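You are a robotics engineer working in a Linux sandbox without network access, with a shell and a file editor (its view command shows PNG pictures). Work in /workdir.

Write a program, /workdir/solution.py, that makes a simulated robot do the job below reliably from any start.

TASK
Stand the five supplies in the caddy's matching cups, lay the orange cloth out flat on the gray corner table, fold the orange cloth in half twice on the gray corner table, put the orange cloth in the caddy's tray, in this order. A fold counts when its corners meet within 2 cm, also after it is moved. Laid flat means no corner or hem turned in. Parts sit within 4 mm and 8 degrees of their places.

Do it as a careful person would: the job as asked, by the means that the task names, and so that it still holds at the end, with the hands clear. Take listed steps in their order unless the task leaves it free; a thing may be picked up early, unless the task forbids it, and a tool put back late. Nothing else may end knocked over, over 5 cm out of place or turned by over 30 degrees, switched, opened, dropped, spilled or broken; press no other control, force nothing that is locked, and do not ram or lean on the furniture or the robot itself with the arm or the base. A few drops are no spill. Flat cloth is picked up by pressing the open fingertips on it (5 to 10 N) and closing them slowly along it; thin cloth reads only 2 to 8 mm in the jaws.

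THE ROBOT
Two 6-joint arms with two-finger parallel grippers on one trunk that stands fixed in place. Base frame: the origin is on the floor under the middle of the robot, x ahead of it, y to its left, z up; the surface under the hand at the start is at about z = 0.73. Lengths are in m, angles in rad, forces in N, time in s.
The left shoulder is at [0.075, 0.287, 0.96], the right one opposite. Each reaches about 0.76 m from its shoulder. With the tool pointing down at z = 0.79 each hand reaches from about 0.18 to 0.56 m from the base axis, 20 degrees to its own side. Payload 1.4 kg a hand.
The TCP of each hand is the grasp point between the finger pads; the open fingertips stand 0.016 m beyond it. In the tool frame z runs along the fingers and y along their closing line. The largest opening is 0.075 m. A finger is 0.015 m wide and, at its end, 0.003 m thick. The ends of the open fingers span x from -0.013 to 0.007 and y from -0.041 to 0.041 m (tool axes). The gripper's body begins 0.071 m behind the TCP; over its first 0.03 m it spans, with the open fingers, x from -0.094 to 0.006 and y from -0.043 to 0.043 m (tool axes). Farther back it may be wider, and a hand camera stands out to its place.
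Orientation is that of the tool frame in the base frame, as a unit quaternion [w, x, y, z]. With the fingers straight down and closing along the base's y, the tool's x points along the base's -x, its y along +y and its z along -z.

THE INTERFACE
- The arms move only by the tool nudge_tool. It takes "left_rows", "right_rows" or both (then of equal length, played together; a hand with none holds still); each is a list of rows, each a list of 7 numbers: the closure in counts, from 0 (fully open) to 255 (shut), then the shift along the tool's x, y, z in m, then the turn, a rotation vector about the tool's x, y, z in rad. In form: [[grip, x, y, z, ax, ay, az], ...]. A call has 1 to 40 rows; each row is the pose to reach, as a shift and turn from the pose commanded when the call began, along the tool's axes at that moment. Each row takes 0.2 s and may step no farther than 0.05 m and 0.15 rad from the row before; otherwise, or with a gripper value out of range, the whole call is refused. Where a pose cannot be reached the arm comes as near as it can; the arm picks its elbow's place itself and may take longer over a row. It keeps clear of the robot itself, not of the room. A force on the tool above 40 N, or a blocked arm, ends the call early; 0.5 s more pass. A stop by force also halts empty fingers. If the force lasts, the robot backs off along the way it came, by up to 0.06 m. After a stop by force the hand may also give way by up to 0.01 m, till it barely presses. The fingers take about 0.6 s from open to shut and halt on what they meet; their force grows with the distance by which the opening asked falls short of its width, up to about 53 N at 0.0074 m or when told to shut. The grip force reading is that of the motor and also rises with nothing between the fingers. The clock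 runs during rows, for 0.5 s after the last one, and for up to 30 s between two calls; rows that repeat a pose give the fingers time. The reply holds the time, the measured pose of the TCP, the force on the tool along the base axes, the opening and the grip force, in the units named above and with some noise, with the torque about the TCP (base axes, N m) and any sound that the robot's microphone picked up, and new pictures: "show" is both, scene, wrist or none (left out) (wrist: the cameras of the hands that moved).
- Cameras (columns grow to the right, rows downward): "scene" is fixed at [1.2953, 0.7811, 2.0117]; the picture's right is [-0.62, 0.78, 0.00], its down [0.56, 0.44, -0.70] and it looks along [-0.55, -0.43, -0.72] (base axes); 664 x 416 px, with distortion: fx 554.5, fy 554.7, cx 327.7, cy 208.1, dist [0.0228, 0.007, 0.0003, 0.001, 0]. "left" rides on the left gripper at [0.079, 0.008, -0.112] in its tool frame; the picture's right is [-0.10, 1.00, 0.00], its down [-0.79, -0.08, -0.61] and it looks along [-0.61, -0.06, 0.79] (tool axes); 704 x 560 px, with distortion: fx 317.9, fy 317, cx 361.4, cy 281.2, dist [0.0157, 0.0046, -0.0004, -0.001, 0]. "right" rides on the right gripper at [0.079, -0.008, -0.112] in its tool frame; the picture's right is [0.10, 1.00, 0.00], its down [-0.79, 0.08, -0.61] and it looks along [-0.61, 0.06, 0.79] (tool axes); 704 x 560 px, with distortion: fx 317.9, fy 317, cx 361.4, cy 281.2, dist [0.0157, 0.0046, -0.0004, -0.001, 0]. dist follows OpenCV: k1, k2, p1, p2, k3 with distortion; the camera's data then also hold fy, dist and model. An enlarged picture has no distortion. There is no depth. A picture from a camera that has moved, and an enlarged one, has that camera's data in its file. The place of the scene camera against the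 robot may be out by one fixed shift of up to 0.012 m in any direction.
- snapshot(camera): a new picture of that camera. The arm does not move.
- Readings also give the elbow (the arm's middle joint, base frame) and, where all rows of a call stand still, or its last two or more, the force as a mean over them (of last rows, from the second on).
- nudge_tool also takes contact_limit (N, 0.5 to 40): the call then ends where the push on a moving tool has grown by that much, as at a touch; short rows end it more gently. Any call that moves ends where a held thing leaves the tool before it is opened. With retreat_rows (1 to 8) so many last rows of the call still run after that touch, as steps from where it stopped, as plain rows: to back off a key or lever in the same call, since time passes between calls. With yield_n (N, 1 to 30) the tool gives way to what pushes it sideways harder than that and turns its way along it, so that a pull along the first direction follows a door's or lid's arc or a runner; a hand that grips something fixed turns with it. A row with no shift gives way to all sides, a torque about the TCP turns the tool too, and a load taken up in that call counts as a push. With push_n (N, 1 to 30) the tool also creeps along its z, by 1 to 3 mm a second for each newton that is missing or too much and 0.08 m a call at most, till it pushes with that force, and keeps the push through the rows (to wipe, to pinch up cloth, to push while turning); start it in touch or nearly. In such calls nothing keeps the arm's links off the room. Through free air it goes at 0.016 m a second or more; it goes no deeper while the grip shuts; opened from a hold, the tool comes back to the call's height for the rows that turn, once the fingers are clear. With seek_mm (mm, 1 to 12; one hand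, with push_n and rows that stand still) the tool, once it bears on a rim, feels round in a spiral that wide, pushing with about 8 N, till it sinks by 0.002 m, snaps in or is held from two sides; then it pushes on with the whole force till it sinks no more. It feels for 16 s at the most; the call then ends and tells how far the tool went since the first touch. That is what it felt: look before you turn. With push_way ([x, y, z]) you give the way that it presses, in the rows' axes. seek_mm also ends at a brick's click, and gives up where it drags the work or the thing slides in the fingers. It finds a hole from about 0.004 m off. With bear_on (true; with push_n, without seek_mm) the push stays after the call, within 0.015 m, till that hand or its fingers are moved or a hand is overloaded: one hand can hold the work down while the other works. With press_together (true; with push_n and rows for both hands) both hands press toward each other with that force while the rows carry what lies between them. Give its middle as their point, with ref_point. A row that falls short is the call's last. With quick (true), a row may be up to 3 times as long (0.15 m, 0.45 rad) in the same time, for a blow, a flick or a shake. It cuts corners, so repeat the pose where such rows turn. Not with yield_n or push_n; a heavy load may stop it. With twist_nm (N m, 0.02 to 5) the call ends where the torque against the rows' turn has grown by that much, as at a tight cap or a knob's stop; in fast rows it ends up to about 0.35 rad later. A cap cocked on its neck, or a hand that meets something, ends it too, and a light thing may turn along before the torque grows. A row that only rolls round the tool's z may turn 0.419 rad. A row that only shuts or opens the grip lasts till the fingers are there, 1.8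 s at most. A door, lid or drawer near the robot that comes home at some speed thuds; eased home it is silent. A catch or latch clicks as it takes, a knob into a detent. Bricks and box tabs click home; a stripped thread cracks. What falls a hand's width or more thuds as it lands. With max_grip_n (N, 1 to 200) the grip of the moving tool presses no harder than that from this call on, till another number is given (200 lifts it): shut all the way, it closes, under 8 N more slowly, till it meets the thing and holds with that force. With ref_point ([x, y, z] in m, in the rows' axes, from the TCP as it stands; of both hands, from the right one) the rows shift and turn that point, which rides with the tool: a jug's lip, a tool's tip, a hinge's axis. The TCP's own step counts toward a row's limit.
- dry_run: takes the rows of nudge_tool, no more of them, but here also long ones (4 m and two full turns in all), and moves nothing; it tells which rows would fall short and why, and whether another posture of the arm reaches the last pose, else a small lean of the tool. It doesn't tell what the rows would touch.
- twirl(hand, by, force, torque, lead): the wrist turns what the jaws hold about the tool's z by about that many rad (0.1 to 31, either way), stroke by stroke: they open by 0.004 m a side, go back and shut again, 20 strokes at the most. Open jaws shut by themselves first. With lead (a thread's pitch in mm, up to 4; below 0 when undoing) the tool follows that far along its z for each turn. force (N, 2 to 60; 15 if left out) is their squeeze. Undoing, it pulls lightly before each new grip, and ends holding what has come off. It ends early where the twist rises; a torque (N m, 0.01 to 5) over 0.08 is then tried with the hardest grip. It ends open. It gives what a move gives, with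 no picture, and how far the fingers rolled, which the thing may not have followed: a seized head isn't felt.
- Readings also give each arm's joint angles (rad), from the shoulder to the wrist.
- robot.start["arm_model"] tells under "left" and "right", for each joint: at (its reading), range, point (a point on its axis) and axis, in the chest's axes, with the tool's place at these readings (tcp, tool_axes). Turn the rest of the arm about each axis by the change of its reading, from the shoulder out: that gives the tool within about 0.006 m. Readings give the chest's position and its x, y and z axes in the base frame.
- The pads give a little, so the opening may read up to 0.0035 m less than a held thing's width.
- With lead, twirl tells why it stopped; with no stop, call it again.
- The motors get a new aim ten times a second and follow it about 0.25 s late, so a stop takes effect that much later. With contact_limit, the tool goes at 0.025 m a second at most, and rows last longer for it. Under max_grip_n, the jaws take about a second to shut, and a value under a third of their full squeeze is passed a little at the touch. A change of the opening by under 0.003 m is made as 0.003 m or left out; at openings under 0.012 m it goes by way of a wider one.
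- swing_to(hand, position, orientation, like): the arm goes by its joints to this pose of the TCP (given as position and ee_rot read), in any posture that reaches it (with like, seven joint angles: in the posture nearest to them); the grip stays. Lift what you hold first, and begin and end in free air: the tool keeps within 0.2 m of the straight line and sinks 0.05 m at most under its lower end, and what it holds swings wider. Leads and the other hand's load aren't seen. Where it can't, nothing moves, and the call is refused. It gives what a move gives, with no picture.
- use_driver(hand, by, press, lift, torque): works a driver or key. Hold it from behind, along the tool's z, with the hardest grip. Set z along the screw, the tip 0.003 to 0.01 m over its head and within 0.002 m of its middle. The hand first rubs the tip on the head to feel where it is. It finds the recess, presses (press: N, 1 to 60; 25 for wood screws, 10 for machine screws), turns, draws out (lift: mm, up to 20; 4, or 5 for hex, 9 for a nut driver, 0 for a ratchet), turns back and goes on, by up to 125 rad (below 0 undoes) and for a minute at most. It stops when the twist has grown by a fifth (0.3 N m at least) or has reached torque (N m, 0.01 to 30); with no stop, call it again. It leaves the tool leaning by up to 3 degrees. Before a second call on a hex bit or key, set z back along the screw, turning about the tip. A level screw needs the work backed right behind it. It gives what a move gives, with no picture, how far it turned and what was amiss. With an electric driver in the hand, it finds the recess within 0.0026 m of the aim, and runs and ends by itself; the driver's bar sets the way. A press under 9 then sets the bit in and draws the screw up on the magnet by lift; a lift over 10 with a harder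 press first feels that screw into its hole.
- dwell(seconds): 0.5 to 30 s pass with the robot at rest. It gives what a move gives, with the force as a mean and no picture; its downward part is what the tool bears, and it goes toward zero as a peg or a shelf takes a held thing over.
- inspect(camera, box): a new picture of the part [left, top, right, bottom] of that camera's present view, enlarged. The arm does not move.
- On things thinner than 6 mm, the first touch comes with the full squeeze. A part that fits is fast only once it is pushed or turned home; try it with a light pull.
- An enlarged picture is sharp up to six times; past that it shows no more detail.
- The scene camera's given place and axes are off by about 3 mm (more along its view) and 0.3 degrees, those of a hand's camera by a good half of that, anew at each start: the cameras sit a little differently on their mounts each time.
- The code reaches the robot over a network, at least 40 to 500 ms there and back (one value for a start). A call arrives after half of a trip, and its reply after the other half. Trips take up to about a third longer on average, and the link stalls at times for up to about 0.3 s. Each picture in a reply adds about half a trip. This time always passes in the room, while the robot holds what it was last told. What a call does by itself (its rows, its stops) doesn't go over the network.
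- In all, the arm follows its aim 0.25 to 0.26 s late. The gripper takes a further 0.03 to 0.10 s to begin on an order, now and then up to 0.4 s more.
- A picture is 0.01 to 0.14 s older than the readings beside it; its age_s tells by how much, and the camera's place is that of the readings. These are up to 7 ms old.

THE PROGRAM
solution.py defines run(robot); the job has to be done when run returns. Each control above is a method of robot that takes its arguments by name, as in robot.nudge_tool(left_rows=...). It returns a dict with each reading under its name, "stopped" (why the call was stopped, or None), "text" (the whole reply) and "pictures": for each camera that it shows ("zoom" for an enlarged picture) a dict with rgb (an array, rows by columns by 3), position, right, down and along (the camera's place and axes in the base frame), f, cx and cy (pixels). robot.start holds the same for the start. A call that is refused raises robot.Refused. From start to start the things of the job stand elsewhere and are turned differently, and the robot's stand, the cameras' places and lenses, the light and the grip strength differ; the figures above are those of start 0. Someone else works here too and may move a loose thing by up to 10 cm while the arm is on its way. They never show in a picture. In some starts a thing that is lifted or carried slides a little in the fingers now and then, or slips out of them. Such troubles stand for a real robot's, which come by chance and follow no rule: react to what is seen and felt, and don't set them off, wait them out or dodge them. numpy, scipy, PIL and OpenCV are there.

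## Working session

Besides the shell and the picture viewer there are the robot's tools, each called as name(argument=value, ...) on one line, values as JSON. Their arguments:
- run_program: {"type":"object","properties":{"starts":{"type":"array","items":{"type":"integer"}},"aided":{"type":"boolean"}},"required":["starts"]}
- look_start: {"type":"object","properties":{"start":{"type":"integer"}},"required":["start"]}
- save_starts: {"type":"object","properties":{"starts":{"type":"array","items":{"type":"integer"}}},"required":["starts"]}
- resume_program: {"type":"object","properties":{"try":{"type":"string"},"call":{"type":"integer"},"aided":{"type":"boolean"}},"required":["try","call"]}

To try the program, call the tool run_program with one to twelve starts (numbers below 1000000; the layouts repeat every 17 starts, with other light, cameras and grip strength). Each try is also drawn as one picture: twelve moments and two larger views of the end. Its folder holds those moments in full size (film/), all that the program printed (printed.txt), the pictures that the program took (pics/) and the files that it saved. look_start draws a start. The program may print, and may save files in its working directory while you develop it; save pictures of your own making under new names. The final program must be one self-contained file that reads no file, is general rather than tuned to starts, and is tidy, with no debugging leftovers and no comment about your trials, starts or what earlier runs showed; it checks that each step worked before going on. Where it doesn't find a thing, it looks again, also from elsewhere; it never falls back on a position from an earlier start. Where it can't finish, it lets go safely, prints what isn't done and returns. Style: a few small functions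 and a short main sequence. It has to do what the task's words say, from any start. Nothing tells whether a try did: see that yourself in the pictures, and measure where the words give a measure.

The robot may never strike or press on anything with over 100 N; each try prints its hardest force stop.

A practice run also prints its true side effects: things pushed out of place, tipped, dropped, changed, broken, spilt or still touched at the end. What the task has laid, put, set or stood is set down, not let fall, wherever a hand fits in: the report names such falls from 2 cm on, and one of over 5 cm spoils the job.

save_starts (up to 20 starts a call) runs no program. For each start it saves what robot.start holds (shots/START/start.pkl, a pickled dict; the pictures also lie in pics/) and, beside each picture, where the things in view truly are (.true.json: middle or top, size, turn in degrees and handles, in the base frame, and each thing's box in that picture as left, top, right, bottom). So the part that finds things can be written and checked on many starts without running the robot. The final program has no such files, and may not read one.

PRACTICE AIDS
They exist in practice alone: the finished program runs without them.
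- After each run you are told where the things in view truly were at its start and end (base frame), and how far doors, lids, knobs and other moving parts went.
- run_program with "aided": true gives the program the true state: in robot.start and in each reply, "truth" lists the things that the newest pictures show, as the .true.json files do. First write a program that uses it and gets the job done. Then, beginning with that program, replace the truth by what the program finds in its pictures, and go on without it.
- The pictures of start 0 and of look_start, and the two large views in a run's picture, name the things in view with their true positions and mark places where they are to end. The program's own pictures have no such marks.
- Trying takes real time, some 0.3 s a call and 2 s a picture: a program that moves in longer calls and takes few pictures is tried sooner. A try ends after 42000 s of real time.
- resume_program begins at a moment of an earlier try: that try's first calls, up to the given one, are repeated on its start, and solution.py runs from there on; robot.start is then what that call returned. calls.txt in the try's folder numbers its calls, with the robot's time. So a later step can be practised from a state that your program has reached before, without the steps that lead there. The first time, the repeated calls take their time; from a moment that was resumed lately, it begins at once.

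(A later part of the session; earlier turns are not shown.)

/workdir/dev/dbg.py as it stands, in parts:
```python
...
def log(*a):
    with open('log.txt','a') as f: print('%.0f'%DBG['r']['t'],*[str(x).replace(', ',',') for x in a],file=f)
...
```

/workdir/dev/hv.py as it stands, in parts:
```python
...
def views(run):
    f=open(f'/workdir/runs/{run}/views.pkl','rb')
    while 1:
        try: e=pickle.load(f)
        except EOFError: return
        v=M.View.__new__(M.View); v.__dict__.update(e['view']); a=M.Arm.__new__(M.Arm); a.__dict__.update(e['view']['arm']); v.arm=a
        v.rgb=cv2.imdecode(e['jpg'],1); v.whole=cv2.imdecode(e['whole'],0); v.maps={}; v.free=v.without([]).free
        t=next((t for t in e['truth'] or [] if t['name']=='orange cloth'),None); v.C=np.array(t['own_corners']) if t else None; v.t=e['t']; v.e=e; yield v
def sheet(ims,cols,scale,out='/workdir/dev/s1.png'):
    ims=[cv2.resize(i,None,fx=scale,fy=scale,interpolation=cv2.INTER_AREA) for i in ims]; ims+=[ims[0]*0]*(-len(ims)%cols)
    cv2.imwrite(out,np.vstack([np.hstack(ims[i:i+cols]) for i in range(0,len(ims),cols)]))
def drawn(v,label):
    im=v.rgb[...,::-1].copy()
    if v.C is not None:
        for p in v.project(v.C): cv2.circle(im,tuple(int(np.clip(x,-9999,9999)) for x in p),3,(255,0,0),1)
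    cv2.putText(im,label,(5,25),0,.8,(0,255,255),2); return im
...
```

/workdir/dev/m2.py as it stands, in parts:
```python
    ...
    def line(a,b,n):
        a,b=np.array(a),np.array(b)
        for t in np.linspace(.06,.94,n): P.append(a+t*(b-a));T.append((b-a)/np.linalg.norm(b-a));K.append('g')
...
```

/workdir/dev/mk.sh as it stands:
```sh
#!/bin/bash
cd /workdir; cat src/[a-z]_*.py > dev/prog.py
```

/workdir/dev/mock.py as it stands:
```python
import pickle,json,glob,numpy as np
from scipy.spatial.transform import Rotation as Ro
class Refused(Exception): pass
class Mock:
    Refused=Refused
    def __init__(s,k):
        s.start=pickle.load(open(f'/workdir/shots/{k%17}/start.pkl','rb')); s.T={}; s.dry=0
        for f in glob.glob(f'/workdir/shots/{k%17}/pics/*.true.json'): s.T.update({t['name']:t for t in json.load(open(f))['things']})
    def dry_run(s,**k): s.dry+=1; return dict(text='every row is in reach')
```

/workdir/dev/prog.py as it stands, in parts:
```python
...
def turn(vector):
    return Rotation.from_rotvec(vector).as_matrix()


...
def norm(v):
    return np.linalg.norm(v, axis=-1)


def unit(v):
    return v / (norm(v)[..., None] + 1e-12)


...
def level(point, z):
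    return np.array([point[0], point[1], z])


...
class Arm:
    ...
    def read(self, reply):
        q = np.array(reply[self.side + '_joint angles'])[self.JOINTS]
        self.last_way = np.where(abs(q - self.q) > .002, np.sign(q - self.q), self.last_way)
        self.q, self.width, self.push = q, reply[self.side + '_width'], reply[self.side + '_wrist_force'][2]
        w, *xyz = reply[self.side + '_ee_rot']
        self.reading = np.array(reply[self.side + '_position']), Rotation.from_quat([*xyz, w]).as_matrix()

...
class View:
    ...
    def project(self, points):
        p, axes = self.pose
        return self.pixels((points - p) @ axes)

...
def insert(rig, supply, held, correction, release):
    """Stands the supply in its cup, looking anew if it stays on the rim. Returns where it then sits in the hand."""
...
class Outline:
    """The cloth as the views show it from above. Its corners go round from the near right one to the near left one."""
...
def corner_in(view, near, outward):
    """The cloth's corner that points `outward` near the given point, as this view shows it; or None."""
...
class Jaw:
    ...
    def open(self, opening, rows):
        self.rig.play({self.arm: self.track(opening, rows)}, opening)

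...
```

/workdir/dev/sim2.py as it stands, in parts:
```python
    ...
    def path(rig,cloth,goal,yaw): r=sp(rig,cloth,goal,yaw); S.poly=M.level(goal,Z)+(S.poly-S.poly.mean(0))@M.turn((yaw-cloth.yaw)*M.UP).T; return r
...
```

```bash
cd /workdir && for k in 162 36 144 0; do echo == $k; grep -n "push_n': 4" runs/035_start$k/trace.txt | cut -c1-230 | sed 's/push_way[^}]*//' ; grep " scoop" runs/035_start$k/log.txt; done; cat dev/sim.py | head -60
```

```text
== 162
96:96 218.3 {'push_n': 4, '} | l [0.434 0.352 0.75 ] q[-0.24  0.76  1.74  0.75  1.06 -1.81] w0.0299 F[-1.9, -0.1, 5.9] 
97:97 221.1 {'push_n': 4, '} | l [0.434 0.307 0.751] q[-0.13  0.69  1.87  0.58  1.05 -1.66] w0.0299 F[2.9, 3.9, 8.5] 
162:162 329.5 {'push_n': 4, '} | l [0.45  0.307 0.752] q[-0.12  0.82  1.63  0.85  1.06 -1.83] w0.0299 F[-3.2, -0.6, 5.0] 
163:163 332.5 {'push_n': 4, '} | l [0.458 0.248 0.752] q[ 0.03  0.78  1.69  0.69  1.06 -1.65] w0.0299 F[3.0, 2.9, 6.0] 
230  scoop 2.5 tip [-3,-11,7] moved [[0,-49],[-6,8],[-7,9],[-1,-49]] 
342  scoop 3.2 tip [-6,-4,6] moved [[12,-56],[13,-54],[13,-53],[13,-55]] r4 r4
== 36
101:101 200.3 {'push_n': 4, '} | l [0.44  0.338 0.752] q[-0.23  0.78  1.72  0.75  1.03 -1.86] w0.0299 F[-3.2, -0.6, 5.8] 
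102:102 203.0 {'push_n': 4, '} | l [0.445 0.292 0.751] q[-0.1   0.72  1.82  0.59  1.02 -1.7 ] w0.0299 F[-1.7, 2.4, 7.2] 
166:166 296.5 {'push_n': 4, '} | l [0.453 0.301 0.753] q[-0.13  0.79  1.68  0.75  1.03 -1.8 ] w0.0299 F[-2.3, 0.1, 5.4] 
167:167 299.4 {'push_n': 4, '} | l [0.461 0.24  0.752] q[ 0.03  0.76  1.74  0.59  1.02 -1.61] w0.0299 F[2.7, 2.9, 7.4] 
212  scoop 2.6 tip [0,-10,9] moved [[3,-52],[-4,6],[-4,7],[1,-51]] 
308  scoop 3.1 tip [-5,-9,8] moved [[12,-57],[11,-56],[11,-56],[12,-58]] 
== 144
99:99 199.8 {'push_n': 4, '} | l [0.449 0.351 0.751] q[-0.24  0.83  1.62  0.85  1.11 -1.85] w0.03 F[-3.4, -0.4, 5.2] 
100:100 202.2 {'push_n': 4, '} | l [0.448 0.308 0.751] q[-0.13  0.76  1.74  0.7   1.1  -1.72] w0.03 F[2.6, 4.4, 7.1] 
145:145 274.5 {'push_n': 4, '} | l [0.435 0.323 0.751] q[-0.18  0.77  1.73  0.78  1.1  -1.82] w0.03 F[-2.8, 0.0, 5.0] 
146:146 276.9 {'push_n': 4, '} | l [0.441 0.28  0.751] q[-0.06  0.73  1.8   0.65  1.09 -1.66] w0.03 F[3.7, 3.0, 7.7] 
210:210 371.1 {'push_n': 4, '} | l [0.432 0.29  0.752] q[-0.09  0.69  1.87  0.57  1.08 -1.53] w0.03 F[-2.5, -0.2, 5.2] 
211:211 374.1 {'push_n': 4, '} | l [0.444 0.226 0.752] q[ 0.08  0.69  1.88  0.45  1.07 -1.33] w0.03 F[-0.8, 2.8, 6.6] 
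211  scoop 1.9 tip [0,-7,12] moved [[-1,-48],[-6,4],[-6,5],[-1,-45]] 
286  scoop 2.7 tip [0,-4,15] moved [[2,-45],[-2,4],[-3,4],[3,-45]] l15 l11
383  scoop 6.8 tip [-6,-8,7] moved [[4,-61],[7,-61],[6,-62],[6,-63]] 
== 0
95:95 199.2 {'push_n': 4, '} | l [0.439 0.363 0.752] q[-0.26  0.8   1.68  0.84  1.06 -1.87] w0.03 F[-2.1, 1.3, 5.5] 
96:96 201.8 {'push_n': 4, '} | l [0.434 0.313 0.751] q[-0.13  0.72  1.84  0.65  1.05 -1.72] w0.0298 F[3.6, 3.2, 7.7] 
125:125 256.1 {'push_n': 4, '} | l [0.42  0.323 0.751] q[-0.16  0.76  1.76  0.84  1.07 -1.94] w0.03 F[-1.4, 0.2, 5.1] 
126:126 258.7 {'push_n': 4, '} | l [0.42  0.274 0.751] q[-0.03  0.72  1.84  0.71  1.06 -1.79] w0.03 F[2.9, 3.1, 7.7] 
192:192 360.0 {'push_n': 4, '} | l [0.472 0.285 0.753] q[-0.06  0.88  1.52  0.88  1.05 -1.8 ] w0.03 F[0.2, 0.9, 6.0] 
193:193 363.0 {'push_n': 4, '} | l [0.472 0.225 0.753] q[ 0.09  0.83  1.6   0.73  1.05 -1.62] w0.03 F[2.6, 2.9, 7.8] 
211  scoop 2.1 tip [-4,-13,4] moved [[-1,-61],[-10,5],[-10,6],[0,-59]] 
268  scoop 2.1 tip [-5,-8,8] moved [[-1,-53],[-11,3],[-11,3],[0,-52]] 
372  scoop 4.2 tip [-7,-6,10] moved [[9,-65],[5,-58],[5,-56],[6,-59]] 
"""Kinematic stand-in for the robot: ideal moves, flat drawing of the cloth."""
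import sys,os,pickle,numpy as np,cv2; sys.path.insert(0,'/workdir/dev')
from mock import Mock
from scipy.spatial.transform import Rotation as Ro
class Sim(Mock):
    def __init__(s,k,M):
        super().__init__(k); s.M=M; s.r={a:b for a,b in s.start.items() if a!='pictures'}; s.arms={d:M.Arm(d,s.start,np.zeros(12)) for d in('left','right')}
        s.mount={d:(s.start['pictures'][d],a.reading) for d,a in s.arms.items()}; s.poly=np.array(s.T['orange cloth']['own_corners']); s.poly[:,2]=.732; s.short=[]
    def nudge_tool(s,show=None,**k):
        M=s.M; pics={}
        for d,a in s.arms.items():
            if d+'_rows' not in k: continue
            p,R=a.reading; rows=np.array(k[d+'_rows']); st=np.diff(np.r_[np.zeros((1,6)),rows[:,1:]],axis=0); assert len(rows)<=40 and M.norm(st[:,:3]).max()<.0501
            for row in rows:
                pose=p+R@row[1:4],R@M.turn(row[4:]); q=a.solve(pose,a.q,0)
                if q is None: s.short.append((d,pose[0].round(3).tolist(),round(s.r['t']))); q=a.solve(pose,None,0)
                if q is not None: a.q=q
            a.reading=pose; x,y,z,w=Ro.from_matrix(pose[1]).as_quat(); J=np.zeros(7); J[a.JOINTS]=a.q
            s.r.update({d+'_position':pose[0],d+'_ee_rot':[w,x,y,z],d+'_joint angles':J,d+'_width':max(.002,.075*(1-row[0]/255))}); a.read(s.r)
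            if show:
                c,(p0,R0)=s.mount[d]; W=lambda pose:pose[1]@R0.T; pic=dict(c,position=pose[0]+W(pose)@(c['position']-p0),**{n:W(pose)@c[n] for n in('right','down','along')}); pic.pop('dist',0)
                t=a.pose; H,Wd=c['rgb'].shape[:2]; u,v=np.meshgrid(np.arange(Wd),np.arange(H)); ray=(pic['along']+((u-c['cx'])/c['f'])[...,None]*pic['right']+((v-c['cy'])/c['f'])[...,None]*pic['down'])@(W(t)@W(pose).T).T
                e=t[0]+W(t)@(c['position']-p0); G=e+ray*((.732-e[2])/np.minimum(ray[...,2:],-.01)); sg=np.array([np.cross(b-a_,G-a_)[...,2] for a_,b in zip(s.poly,np.roll(s.poly,-1,0))])
                im=np.full((H,Wd,3),150,np.uint8); im[(sg>0).all(0)|(sg<0).all(0)]=(240,130,30); pic['rgb']=im; pics[d]=pic
        s.r['t']+=.5+.2*len(rows); return dict(s.r,stopped=None,text='',pictures=pics,truth=[])
    def snapshot(s,camera): return dict(truth=[dict(name='orange cloth',own_corners=s.poly,lies_open=1,top_z=.73)],pictures=s.start['pictures'])
    def inspect(s,**k): return dict(truth=s.snapshot(0)['truth'],pictures=dict(zoom=dict(rgb=np.zeros((4,4,3),np.uint8))))
def setup(k):
    os.makedirs(f'/tmp/sim_start{k}',exist_ok=True); os.chdir(f'/tmp/sim_start{k}'); os.system('rm -f *'); import importlib.util as I
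    sp=I.spec_from_file_location('sol','/workdir/solution.py'); M=I.module_from_spec(sp); sp.loader.exec_module(M); S=Sim(k,M); M.dump=lambda *a,**k:0
    def begin(robot):
        rig=M.Rig(robot); g=S.T['green caddy']; rig.state[:3]=*g['centre'][:2],np.radians(g['yaw']); rig.set_fingers(rig.arms,0); M.park(rig,*rig.arms); return rig
    M.begin=begin; slide=M.slide; drape=M.drape
    def t(rig,cloth,goal,yaw): slide(rig,cloth,goal,yaw); S.poly=M.level(goal,.732)+(S.poly-S.poly.mean(0))@M.turn((yaw-cloth.yaw)*M.UP).T
    def rect(r,l,v): S.poly=np.array([r,l,l+v,r+v]); S.poly[:,2]=.732
    def d(rig,cloth,*a):
        h=drape(rig,cloth,*a); mid=np.mean(h.ends,0); w=cloth.sides[1]/2; rect(mid+[-.14,-w,0],mid+[-.14,w,0],np.array([.145,0,0])); return h
    def fan(rig,name,c):
        M.log(name); o,a=rig.caddy
        return (o+a@[.065,-.095,0],M.unit(a@[1,-1,0])) if name in('tray','last') else (S.poly[0]*1,M.unit(np.array([-1.,-1,0])))
    M.fan=fan; M.slide=t; M.drape=d; M.Rig.press=lambda *a:None
    return M,S
if __name__=='__main__':
    for k in map(int,sys.argv[1:]):
        M,S=setup(k); M.run(S); L=open('log.txt').read().split('\n')[:-1]; print(k,k%17,L[-1].split()[1],'t',round(S.r['t']),'short',S.short[:1],len(S.short),[l[4:] for l in L if 'None' in l or 'no tray' in l],flush=True)
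```

```bash
cd /workdir && python dev/hv.py 4 0.55 035_start162:rl:221:229 035_start162:rl:332:341 035_start36:rl:203:211 035_start36:rl:299:307
```

```text
(no output)
```

View /workdir/dev/s1.png

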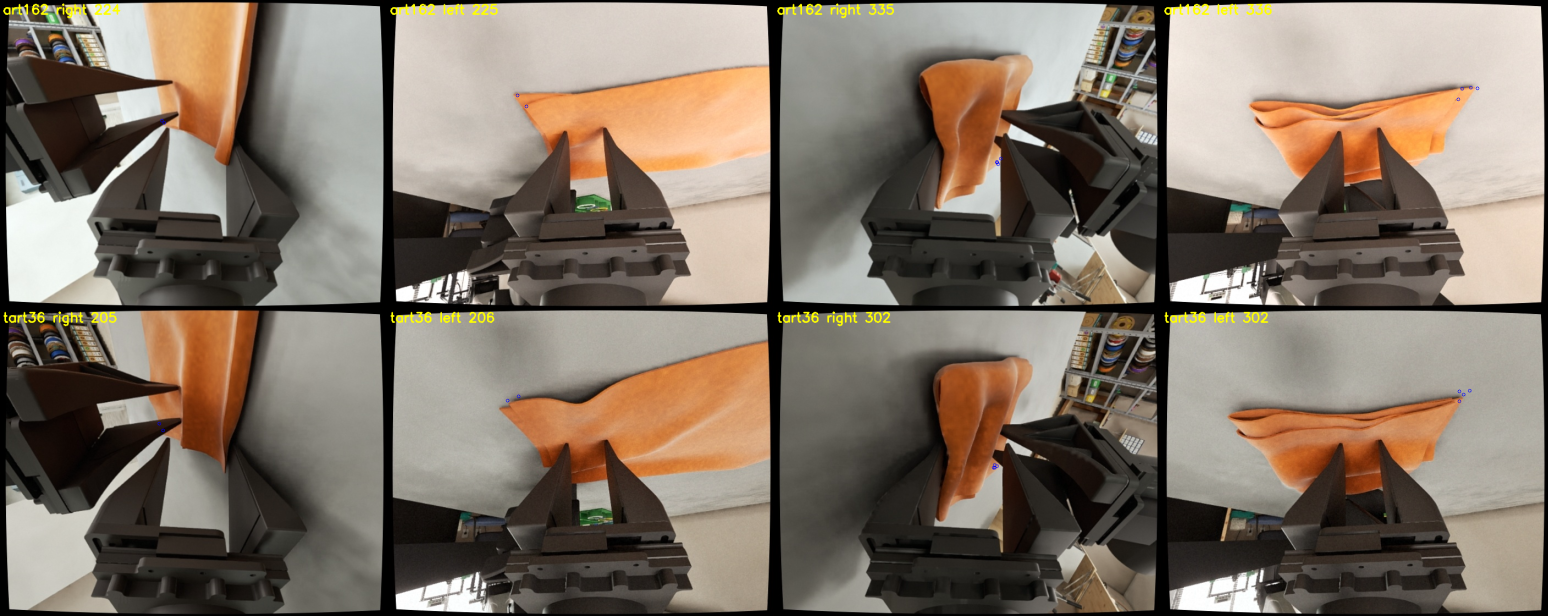

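```bash
cd /workdir && sh dev/mk.sh && cat > dev/x30.py <<'E'
import sys; sys.path.insert(0,'/workdir/dev')
from hv import *
import re
mm=lambda v:np.round(np.array(v)*1e3).astype(int).tolist()
for k in range(0,199,18):
    run=f'035_start{k}'; L=open(f'/workdir/runs/{run}/log.txt').read().split('\n')
    t1=float(next(l for l in L if 'took' in l).split()[0]); t0=float(next(l for l in L if 'OK lay' in l).split()[0])
    V=[v for v in views(run) if t0+3<v.t<t1][-2:]; o=[]
    for v,pair in zip(V,((1,2),(0,3))):
        if v.C is None: o.append('notruth'); continue
        C=v.C; mid=C.mean(0); P=C[np.argsort(C[:,1])[:2]] if v.arm.side=='right' else C[np.argsort(C[:,1])[2:]]; P=P[np.argsort(P[:,0])]
        along=M.unit(P[1]-P[0]); out=M.unit(P.mean(0)-mid)
        E=[M.corner_in(v,p,out+s*along) for p,s in zip(P,(-1,1))]
        o.append((v.arm.side[0],mm(M.norm(P[1]-P[0])),[None if e is None else mm((e-p)[:2]) for e,p in zip(E,P)],mm(P[:,2]-.73)))
    print(k,*o,next(l for l in L if 'a4' in l and '[1]' in l).split('[1]')[1])
E
python dev/x30.py; for k in 54 108 162; do grep -n "max_grip_n': 25" -B5 runs/035_start$k/trace.txt | head -14 | cut -c1-200; echo; done
```

```text
0 ('r', 303, [[-4, 6], [-11, 4]], [1, 1]) ('l', 304, [[5, 6], [4, 5]], [1, 3])  [[1,4],[4,5]]
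18 ('r', 304, [[5, 10], [2, 9]], [1, 1]) ('l', 304, [[2, 17], [3, 17]], [1, 3])  [[-3,6],[1,6]]
36 ('r', 303, [[-7, -1], [-4, -1]], [1, 1]) ('l', 304, [[-9, 7], [-1, 8]], [1, 3])  [[0,7],[-1,7]]
54 ('r', 303, [[-7, 10], [-4, 11]], [1, 1]) ('l', 304, [[7, -3], [8, 2]], [1, 3])  [[1,-10],[47,0]]
72 ('r', 304, [[1, 1], [0, -1]], [1, 1]) ('l', 304, [[0, 1], [6, 1]], [1, 3])  [[1,4],[3,4]]
90 ('r', 302, [[-2, -5], [-6, -4]], [1, 1]) ('l', 305, [[2, -7], [3, -6]], [1, 3])  [[-2,3],[4,4]]
108 ('r', 304, [[1, 3], [-3, 2]], [1, 1]) ('l', 305, [[-1, 3], [-2, 2]], [1, 3])  [[2,20],[-28,22]]
126 ('r', 303, [[2, -5], [1, -5]], [1, 1]) ('l', 304, [[3, -1], [7, 1]], [1, 3])  [[-1,3],[4,5]]
144 ('r', 304, [[-2, -3], [-2, 1]], [1, 1]) ('l', 304, [[-4, -4], [-2, 0]], [1, 3])  [[-1,5],[4,6]]
162 ('r', 304, [[0, 3], [-6, 3]], [1, 1]) ('l', 304, [[1, -3], [-2, 0]], [1, 3])  [[0,4],[5,6]]
180 ('r', 303, [[0, 9], [-1, 8]], [1, 1]) ('l', 304, [[1, 6], [1, 4]], [1, 3])  [[-3,5],[4,5]]
198 ('r', 304, [[2, 1], [-3, 0]], [1, 1]) ('l', 303, [[-2, 2], [3, 2]], [1, 3])  [[-2,3],[5,5]]
40-40 85.8 {'right_rows': 4} | r [0.374 0.099 0.763] q[ 0.89  1.05  1.11  0.73  1.44 -0.5 ] w0.04 F[-4.3, -5.5, 1.9] 
41-41 86.6 {'right_rows': 1} | r [0.375 0.099 0.757] q[ 0.89  1.07  1.1   0.74  1.44 -0.49] w0.04 F[-4.3, -5.9, 0.5] 
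42-42 87.6 {'right_rows': 1} | r [0.377 0.1   0.76 ] q[ 0.89  1.07  1.08  0.74  1.44 -0.49] w0.04 F[-5.0, -6.2, 0.8] 
43-43 88.9 {'right_rows': 4} | r [0.378 0.102 0.756] q[ 0.89  1.08  1.09  0.71  1.45 -0.49] w0.04 F[-1.3, -1.9, 3.2] 
44-44 90.3 {'right_rows': 4} | r [0.377 0.101 0.754] q[ 0.89  1.08  1.1   0.71  1.45 -0.49] w0.04 F[-1.4, -2.3, 10.9] 
45:45 93.4 {'max_grip_n': 25, 'right_rows': 1} | r [0.378 0.103 0.754] q[ 0.89  1.09  1.08  0.72  1.44 -0.49] w0.0022 F[0.6, 1.0, 10.7] 
--
48-48 97.1 {'show': 'wrist', 'left_rows': 1} | l [0.407 0.334 0.821] q[-0.08  0.44  1.94  0.71  1.84  1.28] w0.04 F[-0.6, 0.4, 1.0] 
49-49 98.5 {'left_rows': 4} | l [0.42  0.349 0.766] q[-0.12  0.62  1.92  0.55  1.84  1.25] w0.0459 F[-0.4, -0.4, 1.6] 
50-50 99.3 {'left_rows': 1} | l [0.422 0.352 0.761] q[-0.12  0.62  1.93  0.52  1.84  1.24] w0.0459 F[0.4, 0.2, 2.2] 
51-51 100.7 {'left_rows': 4} | l [0.421 0.352 0.751] q[-0.12  0.65  1.94  0.48  1.84  1.24] w0.0459 F[-0.5, -1.1, 5.7] 
52-52 102.1 {'left_rows': 4} | l [0.42  0.352 0.75 ] q[-0.12  0.65  1.94  0.48  1.84  1.24] w0.0459 F[-2.8, -1.2, 11.0] 
53:53 105.6 {'max_grip_n': 25, 'left_rows': 1} | l [0.422 0.353 0.75 ] q[-0.12  0.65  1.94  0.48  1.84  1.23] w0.0025 F[-0.6, -0.9, 11.4] 
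--

37-37 80.4 {'show': 'wrist', 'right_rows': 1} | r [0.384 0.117 0.818] q[ 0.89  1.09  0.8   0.99  1.38 -0.53] w0.0401 F[-1.3, -2.4, 0.2] 
38-38 81.7 {'right_rows': 3} | r [0.394 0.133 0.768] q[ 0.9   1.26  0.67  0.94  1.4  -0.53] w0.0401 F[0.5, 1.1, 1.3] 
39-39 82.4 {'right_rows': 1} | r [0.393 0.132 0.759] q[ 0.9   1.28  0.67  0.94  1.4  -0.53] w0.0401 F[1.0, -0.3, 0.0] 
40-40 83.8 {'right_rows': 4} | r [0.392 0.131 0.75 ] q[ 0.9   1.28  0.7   0.91  1.4  -0.53] w0.0401 F[2.4, 1.6, 3.9] 
41-41 85.2 {'right_rows': 4} | r [0.391 0.13  0.748] q[ 0.9   1.28  0.7   0.9   1.4  -0.53] w0.0401 F[-4.5, -6.4, 9.5] 
42:42 88.4 {'max_grip_n': 25, 'right_rows': 1} | r [0.389 0.131 0.748] q[ 0.91  1.27  0.72  0.89  1.41 -0.52] w0.0024 F[2.3, 2.5, 10.9] 
--
45-45 91.5 {'show': 'wrist', 'left_rows': 1} | l [0.425 0.378 0.823] q[-0.2   0.49  1.84  0.7   1.81  1.18] w0.0401 F[-1.0, 0.2, 1.8] 
46-46 93.0 {'left_rows': 4} | l [0.429 0.39  0.765] q[-0.23  0.63  1.89  0.51  1.82  1.16] w0.0459 F[1.1, -0.4, 1.9] 
47-47 93.7 {'left_rows': 1} | l [0.427 0.396 0.76 ] q[-0.25  0.64  1.89  0.48  1.82  1.15] w0.0459 F[0.1, -0.7, 1.6] 
48-48 95.1 {'left_rows': 4} | l [0.424 0.395 0.749] q[-0.25  0.67  1.9   0.46  1.82  1.14] w0.0459 F[0.1, -1.2, 3.6] 
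49-49 96.4 {'left_rows': 4} | l [0.423 0.395 0.748] q[-0.25  0.67  1.91  0.46  1.82  1.14] w0.0459 F[-0.5, -0.3, 9.5] 
50:50 99.9 {'max_grip_n': 25, 'left_rows': 1} | l [0.423 0.395 0.748] q[-0.25  0.67  1.9   0.46  1.82  1.14] w0.0024 F[-1.3, -1.0, 10.2] 
--

38-38 88.8 {'show': 'wrist', 'right_rows': 1} | r [0.385 0.065 0.821] q[ 0.85  0.82  1.28  0.73  1.4  -0.53] w0.04 F[0.4, 1.2, 1.5] 
39-39 90.6 {'right_rows': 4} | r [0.389 0.082 0.76 ] q[ 0.86  0.99  1.22  0.63  1.39 -0.52] w0.04 F[-1.6, -2.5, 0.9] 
40-40 91.8 {'right_rows': 1} | r [0.391 0.084 0.759] q[ 0.86  1.    1.2   0.64  1.39 -0.52] w0.04 F[0.9, 1.6, 0.1] 
41-41 93.4 {'right_rows': 4} | r [0.39  0.084 0.749] q[ 0.86  1.02  1.2   0.62  1.38 -0.52] w0.04 F[-2.0, -2.8, 2.7] 
42-42 94.9 {'right_rows': 4} | r [0.389 0.084 0.746] q[ 0.87  1.03  1.2   0.61  1.39 -0.52] w0.04 F[-0.1, -0.4, 8.7] 
43:43 98.4 {'max_grip_n': 25, 'right_rows': 1} | r [0.389 0.084 0.746] q[ 0.87  1.03  1.2   0.61  1.39 -0.52] w0.0023 F[1.4, -1.2, 9.4] 
--
46-46 102.0 {'show': 'wrist', 'left_rows': 1} | l [0.421 0.332 0.823] q[-0.08  0.5   1.84  0.77  1.83  1.31] w0.04 F[0.1, 0.1, 1.1] 
47-47 103.8 {'left_rows': 4} | l [0.425 0.34  0.765] q[-0.1   0.64  1.88  0.58  1.84  1.29] w0.046 F[1.2, -0.4, 2.4] 
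48-48 104.8 {'left_rows': 1} | l [0.422 0.344 0.761] q[-0.11  0.64  1.9   0.56  1.84  1.28] w0.046 F[-3.6, -0.3, 1.2] 
49-49 106.3 {'left_rows': 4} | l [0.423 0.343 0.749] q[-0.1   0.67  1.9   0.53  1.84  1.29] w0.046 F[-2.9, 0.1, 3.7] 
50-50 107.9 {'left_rows': 4} | l [0.422 0.344 0.749] q[-0.11  0.67  1.9   0.53  1.84  1.29] w0.046 F[-0.1, -0.4, 9.7] 
51:51 111.6 {'max_grip_n': 25, 'left_rows': 1} | l [0.426 0.344 0.749] q[-0.11  0.67  1.9   0.52  1.84  1.28] w0.0023 F[-1.0, -0.4, 9.5] 
--
```

```bash
cd /workdir && cat > dev/x31.py <<'E'
import sys; sys.path.insert(0,'/workdir/dev')
from hv import *
ims=[]
for k in range(0,199,18):
    run=f'035_start{k}'; L=open(f'/workdir/runs/{run}/log.txt').read().split('\n')
    t1=float(next(l for l in L if 'took' in l).split()[0]); t0=float(next(l for l in L if 'OK lay' in l).split()[0])
    v=[v for v in views(run) if t0+3<v.t<t1][-1]; C=v.C; m=C.mean(0)
    P=C[np.argsort(C[:,1])[2:]]; P=P[np.argsort(P[:,0])]; a=M.unit(P[1]-P[0]); b=np.cross(M.UP,a); c=P.mean(0)
    u,w=np.meshgrid(np.arange(-.17,.17,.00085),np.arange(.02,-.3,-.00085)); G=M.level(c,.732)+u[...,None]*a+w[...,None]*b
    im=cv2.remap(v.rgb[...,::-1].copy(),np.float32(v.project(G)),None,cv2.INTER_CUBIC); g=im.astype(np.float32); g=np.clip((g-cv2.GaussianBlur(g,(0,0),25))*2.5+g*.8,0,255).astype(np.uint8)
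    cv2.putText(g,str(k),(5,370),0,.8,(0,255,255),2); cv2.line(g,(200,0),(200,12),(255,0,0),1); ims.append(g)
sheet(ims,4,1)
E
python dev/x31.py
```

```text
(no output)
```

View /workdir/dev/s1.png

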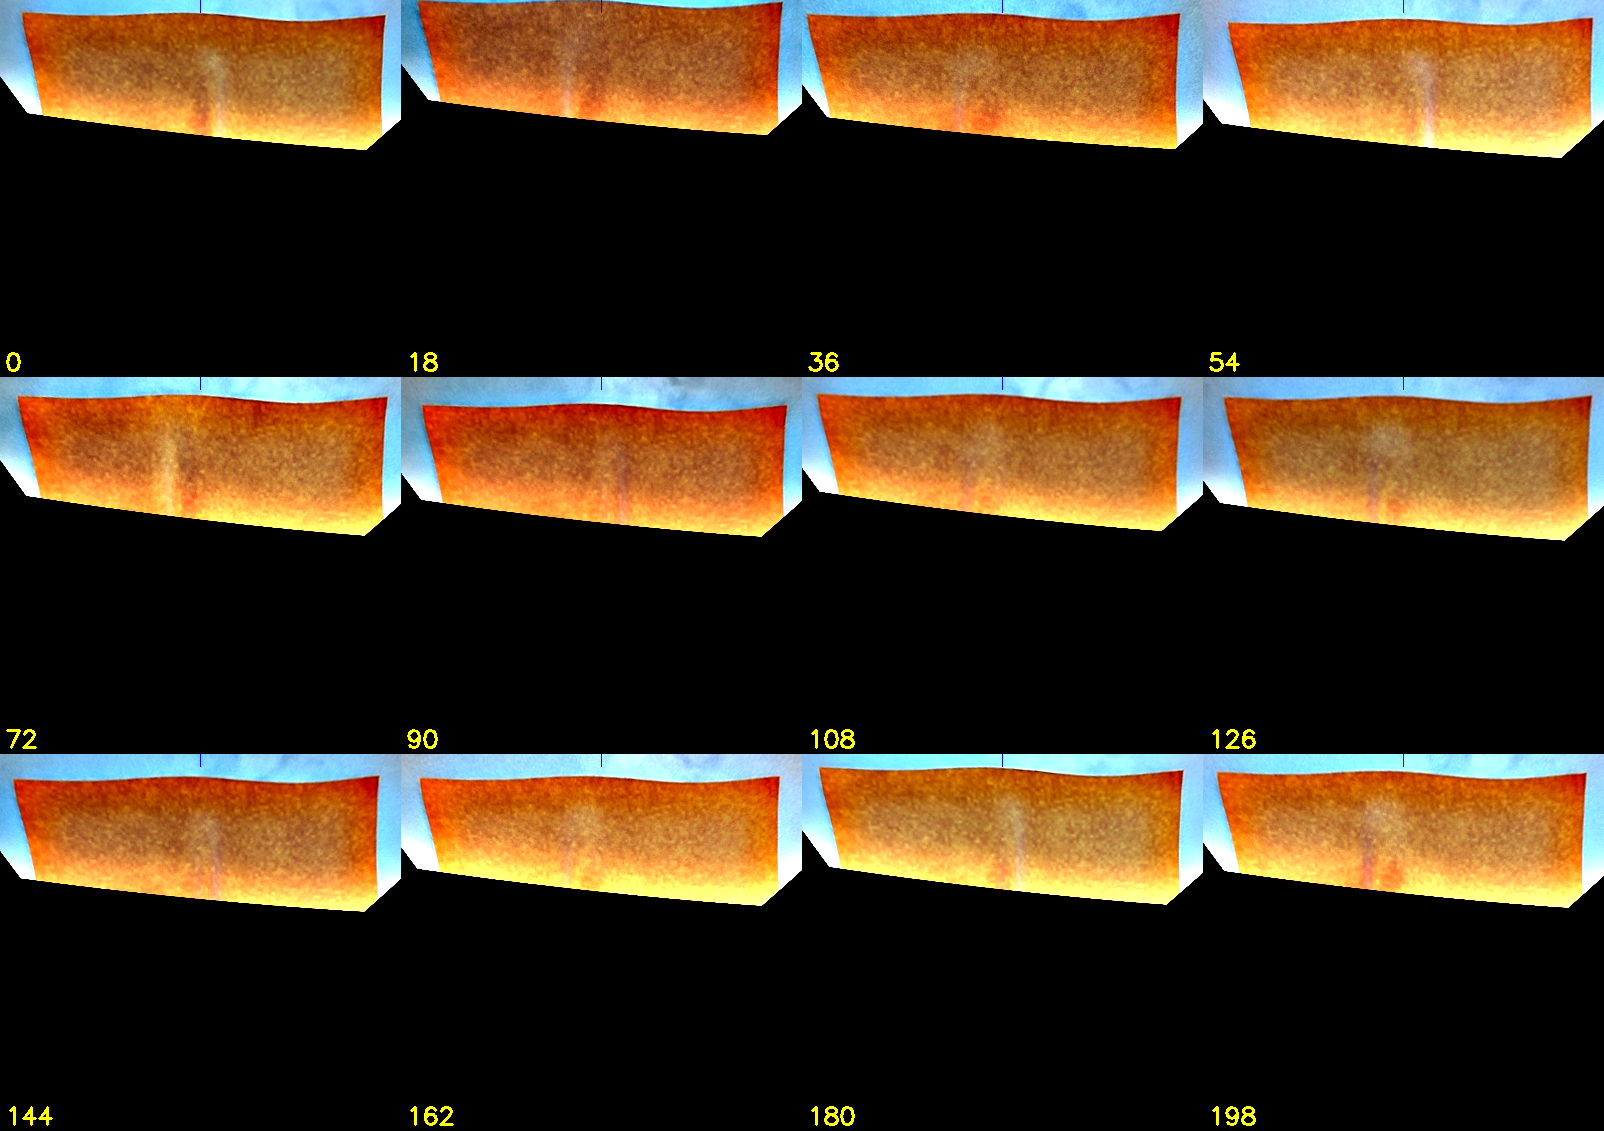

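```bash
cd /workdir && cat > dev/x32.py <<'E'
import sys; sys.path.insert(0,'/workdir/dev')
from hv import *
mm=lambda v:np.round(np.array(v)*1e3).astype(int).tolist()
ims=[]
for k in (0,18,36,90,108,126,144,162,180,198):
    run=f'035_start{k}'; L=open(f'/workdir/runs/{run}/log.txt').read().split('\n')
    t0=float(next(l for l in L if ' K ' in l).split()[0])
    V=[v for v in views(run) if t0<v.t and v.arm.side=='right'][:2]; s=V[-1].e['state']; o,a=M.level(s,.73),M.turn(s[2]*M.UP)
    c=M.Outline(V,.744); print(k,c.found and (mm((c.middle-o)@a-M.TRAY),mm(c.size),round(c.area*1e3)))
    if k in(36,144): ims+=[drawn(v,str(k)) for v in V]
sheet(ims,4,.55)
E
python dev/x32.py
```

```text
0 ([13, 0, 14], [151, 169], 21)
18 ([11, 19, 14], [162, 157], 21)
36 ([-7, 10, 14], [152, 173], 23)
90 ([-9, 23, 14], [157, 162], 23)
108 ([-6, 6, 14], [155, 174], 24)
126 ([18, 19, 14], [160, 156], 22)
144 ([-692, 479, 14], [213, 503], 43)
162 ([-5, 16, 14], [146, 166], 23)
180 ([5, 6, 14], [148, 173], 24)
198 ([-7, 11, 14], [146, 164], 23)
```

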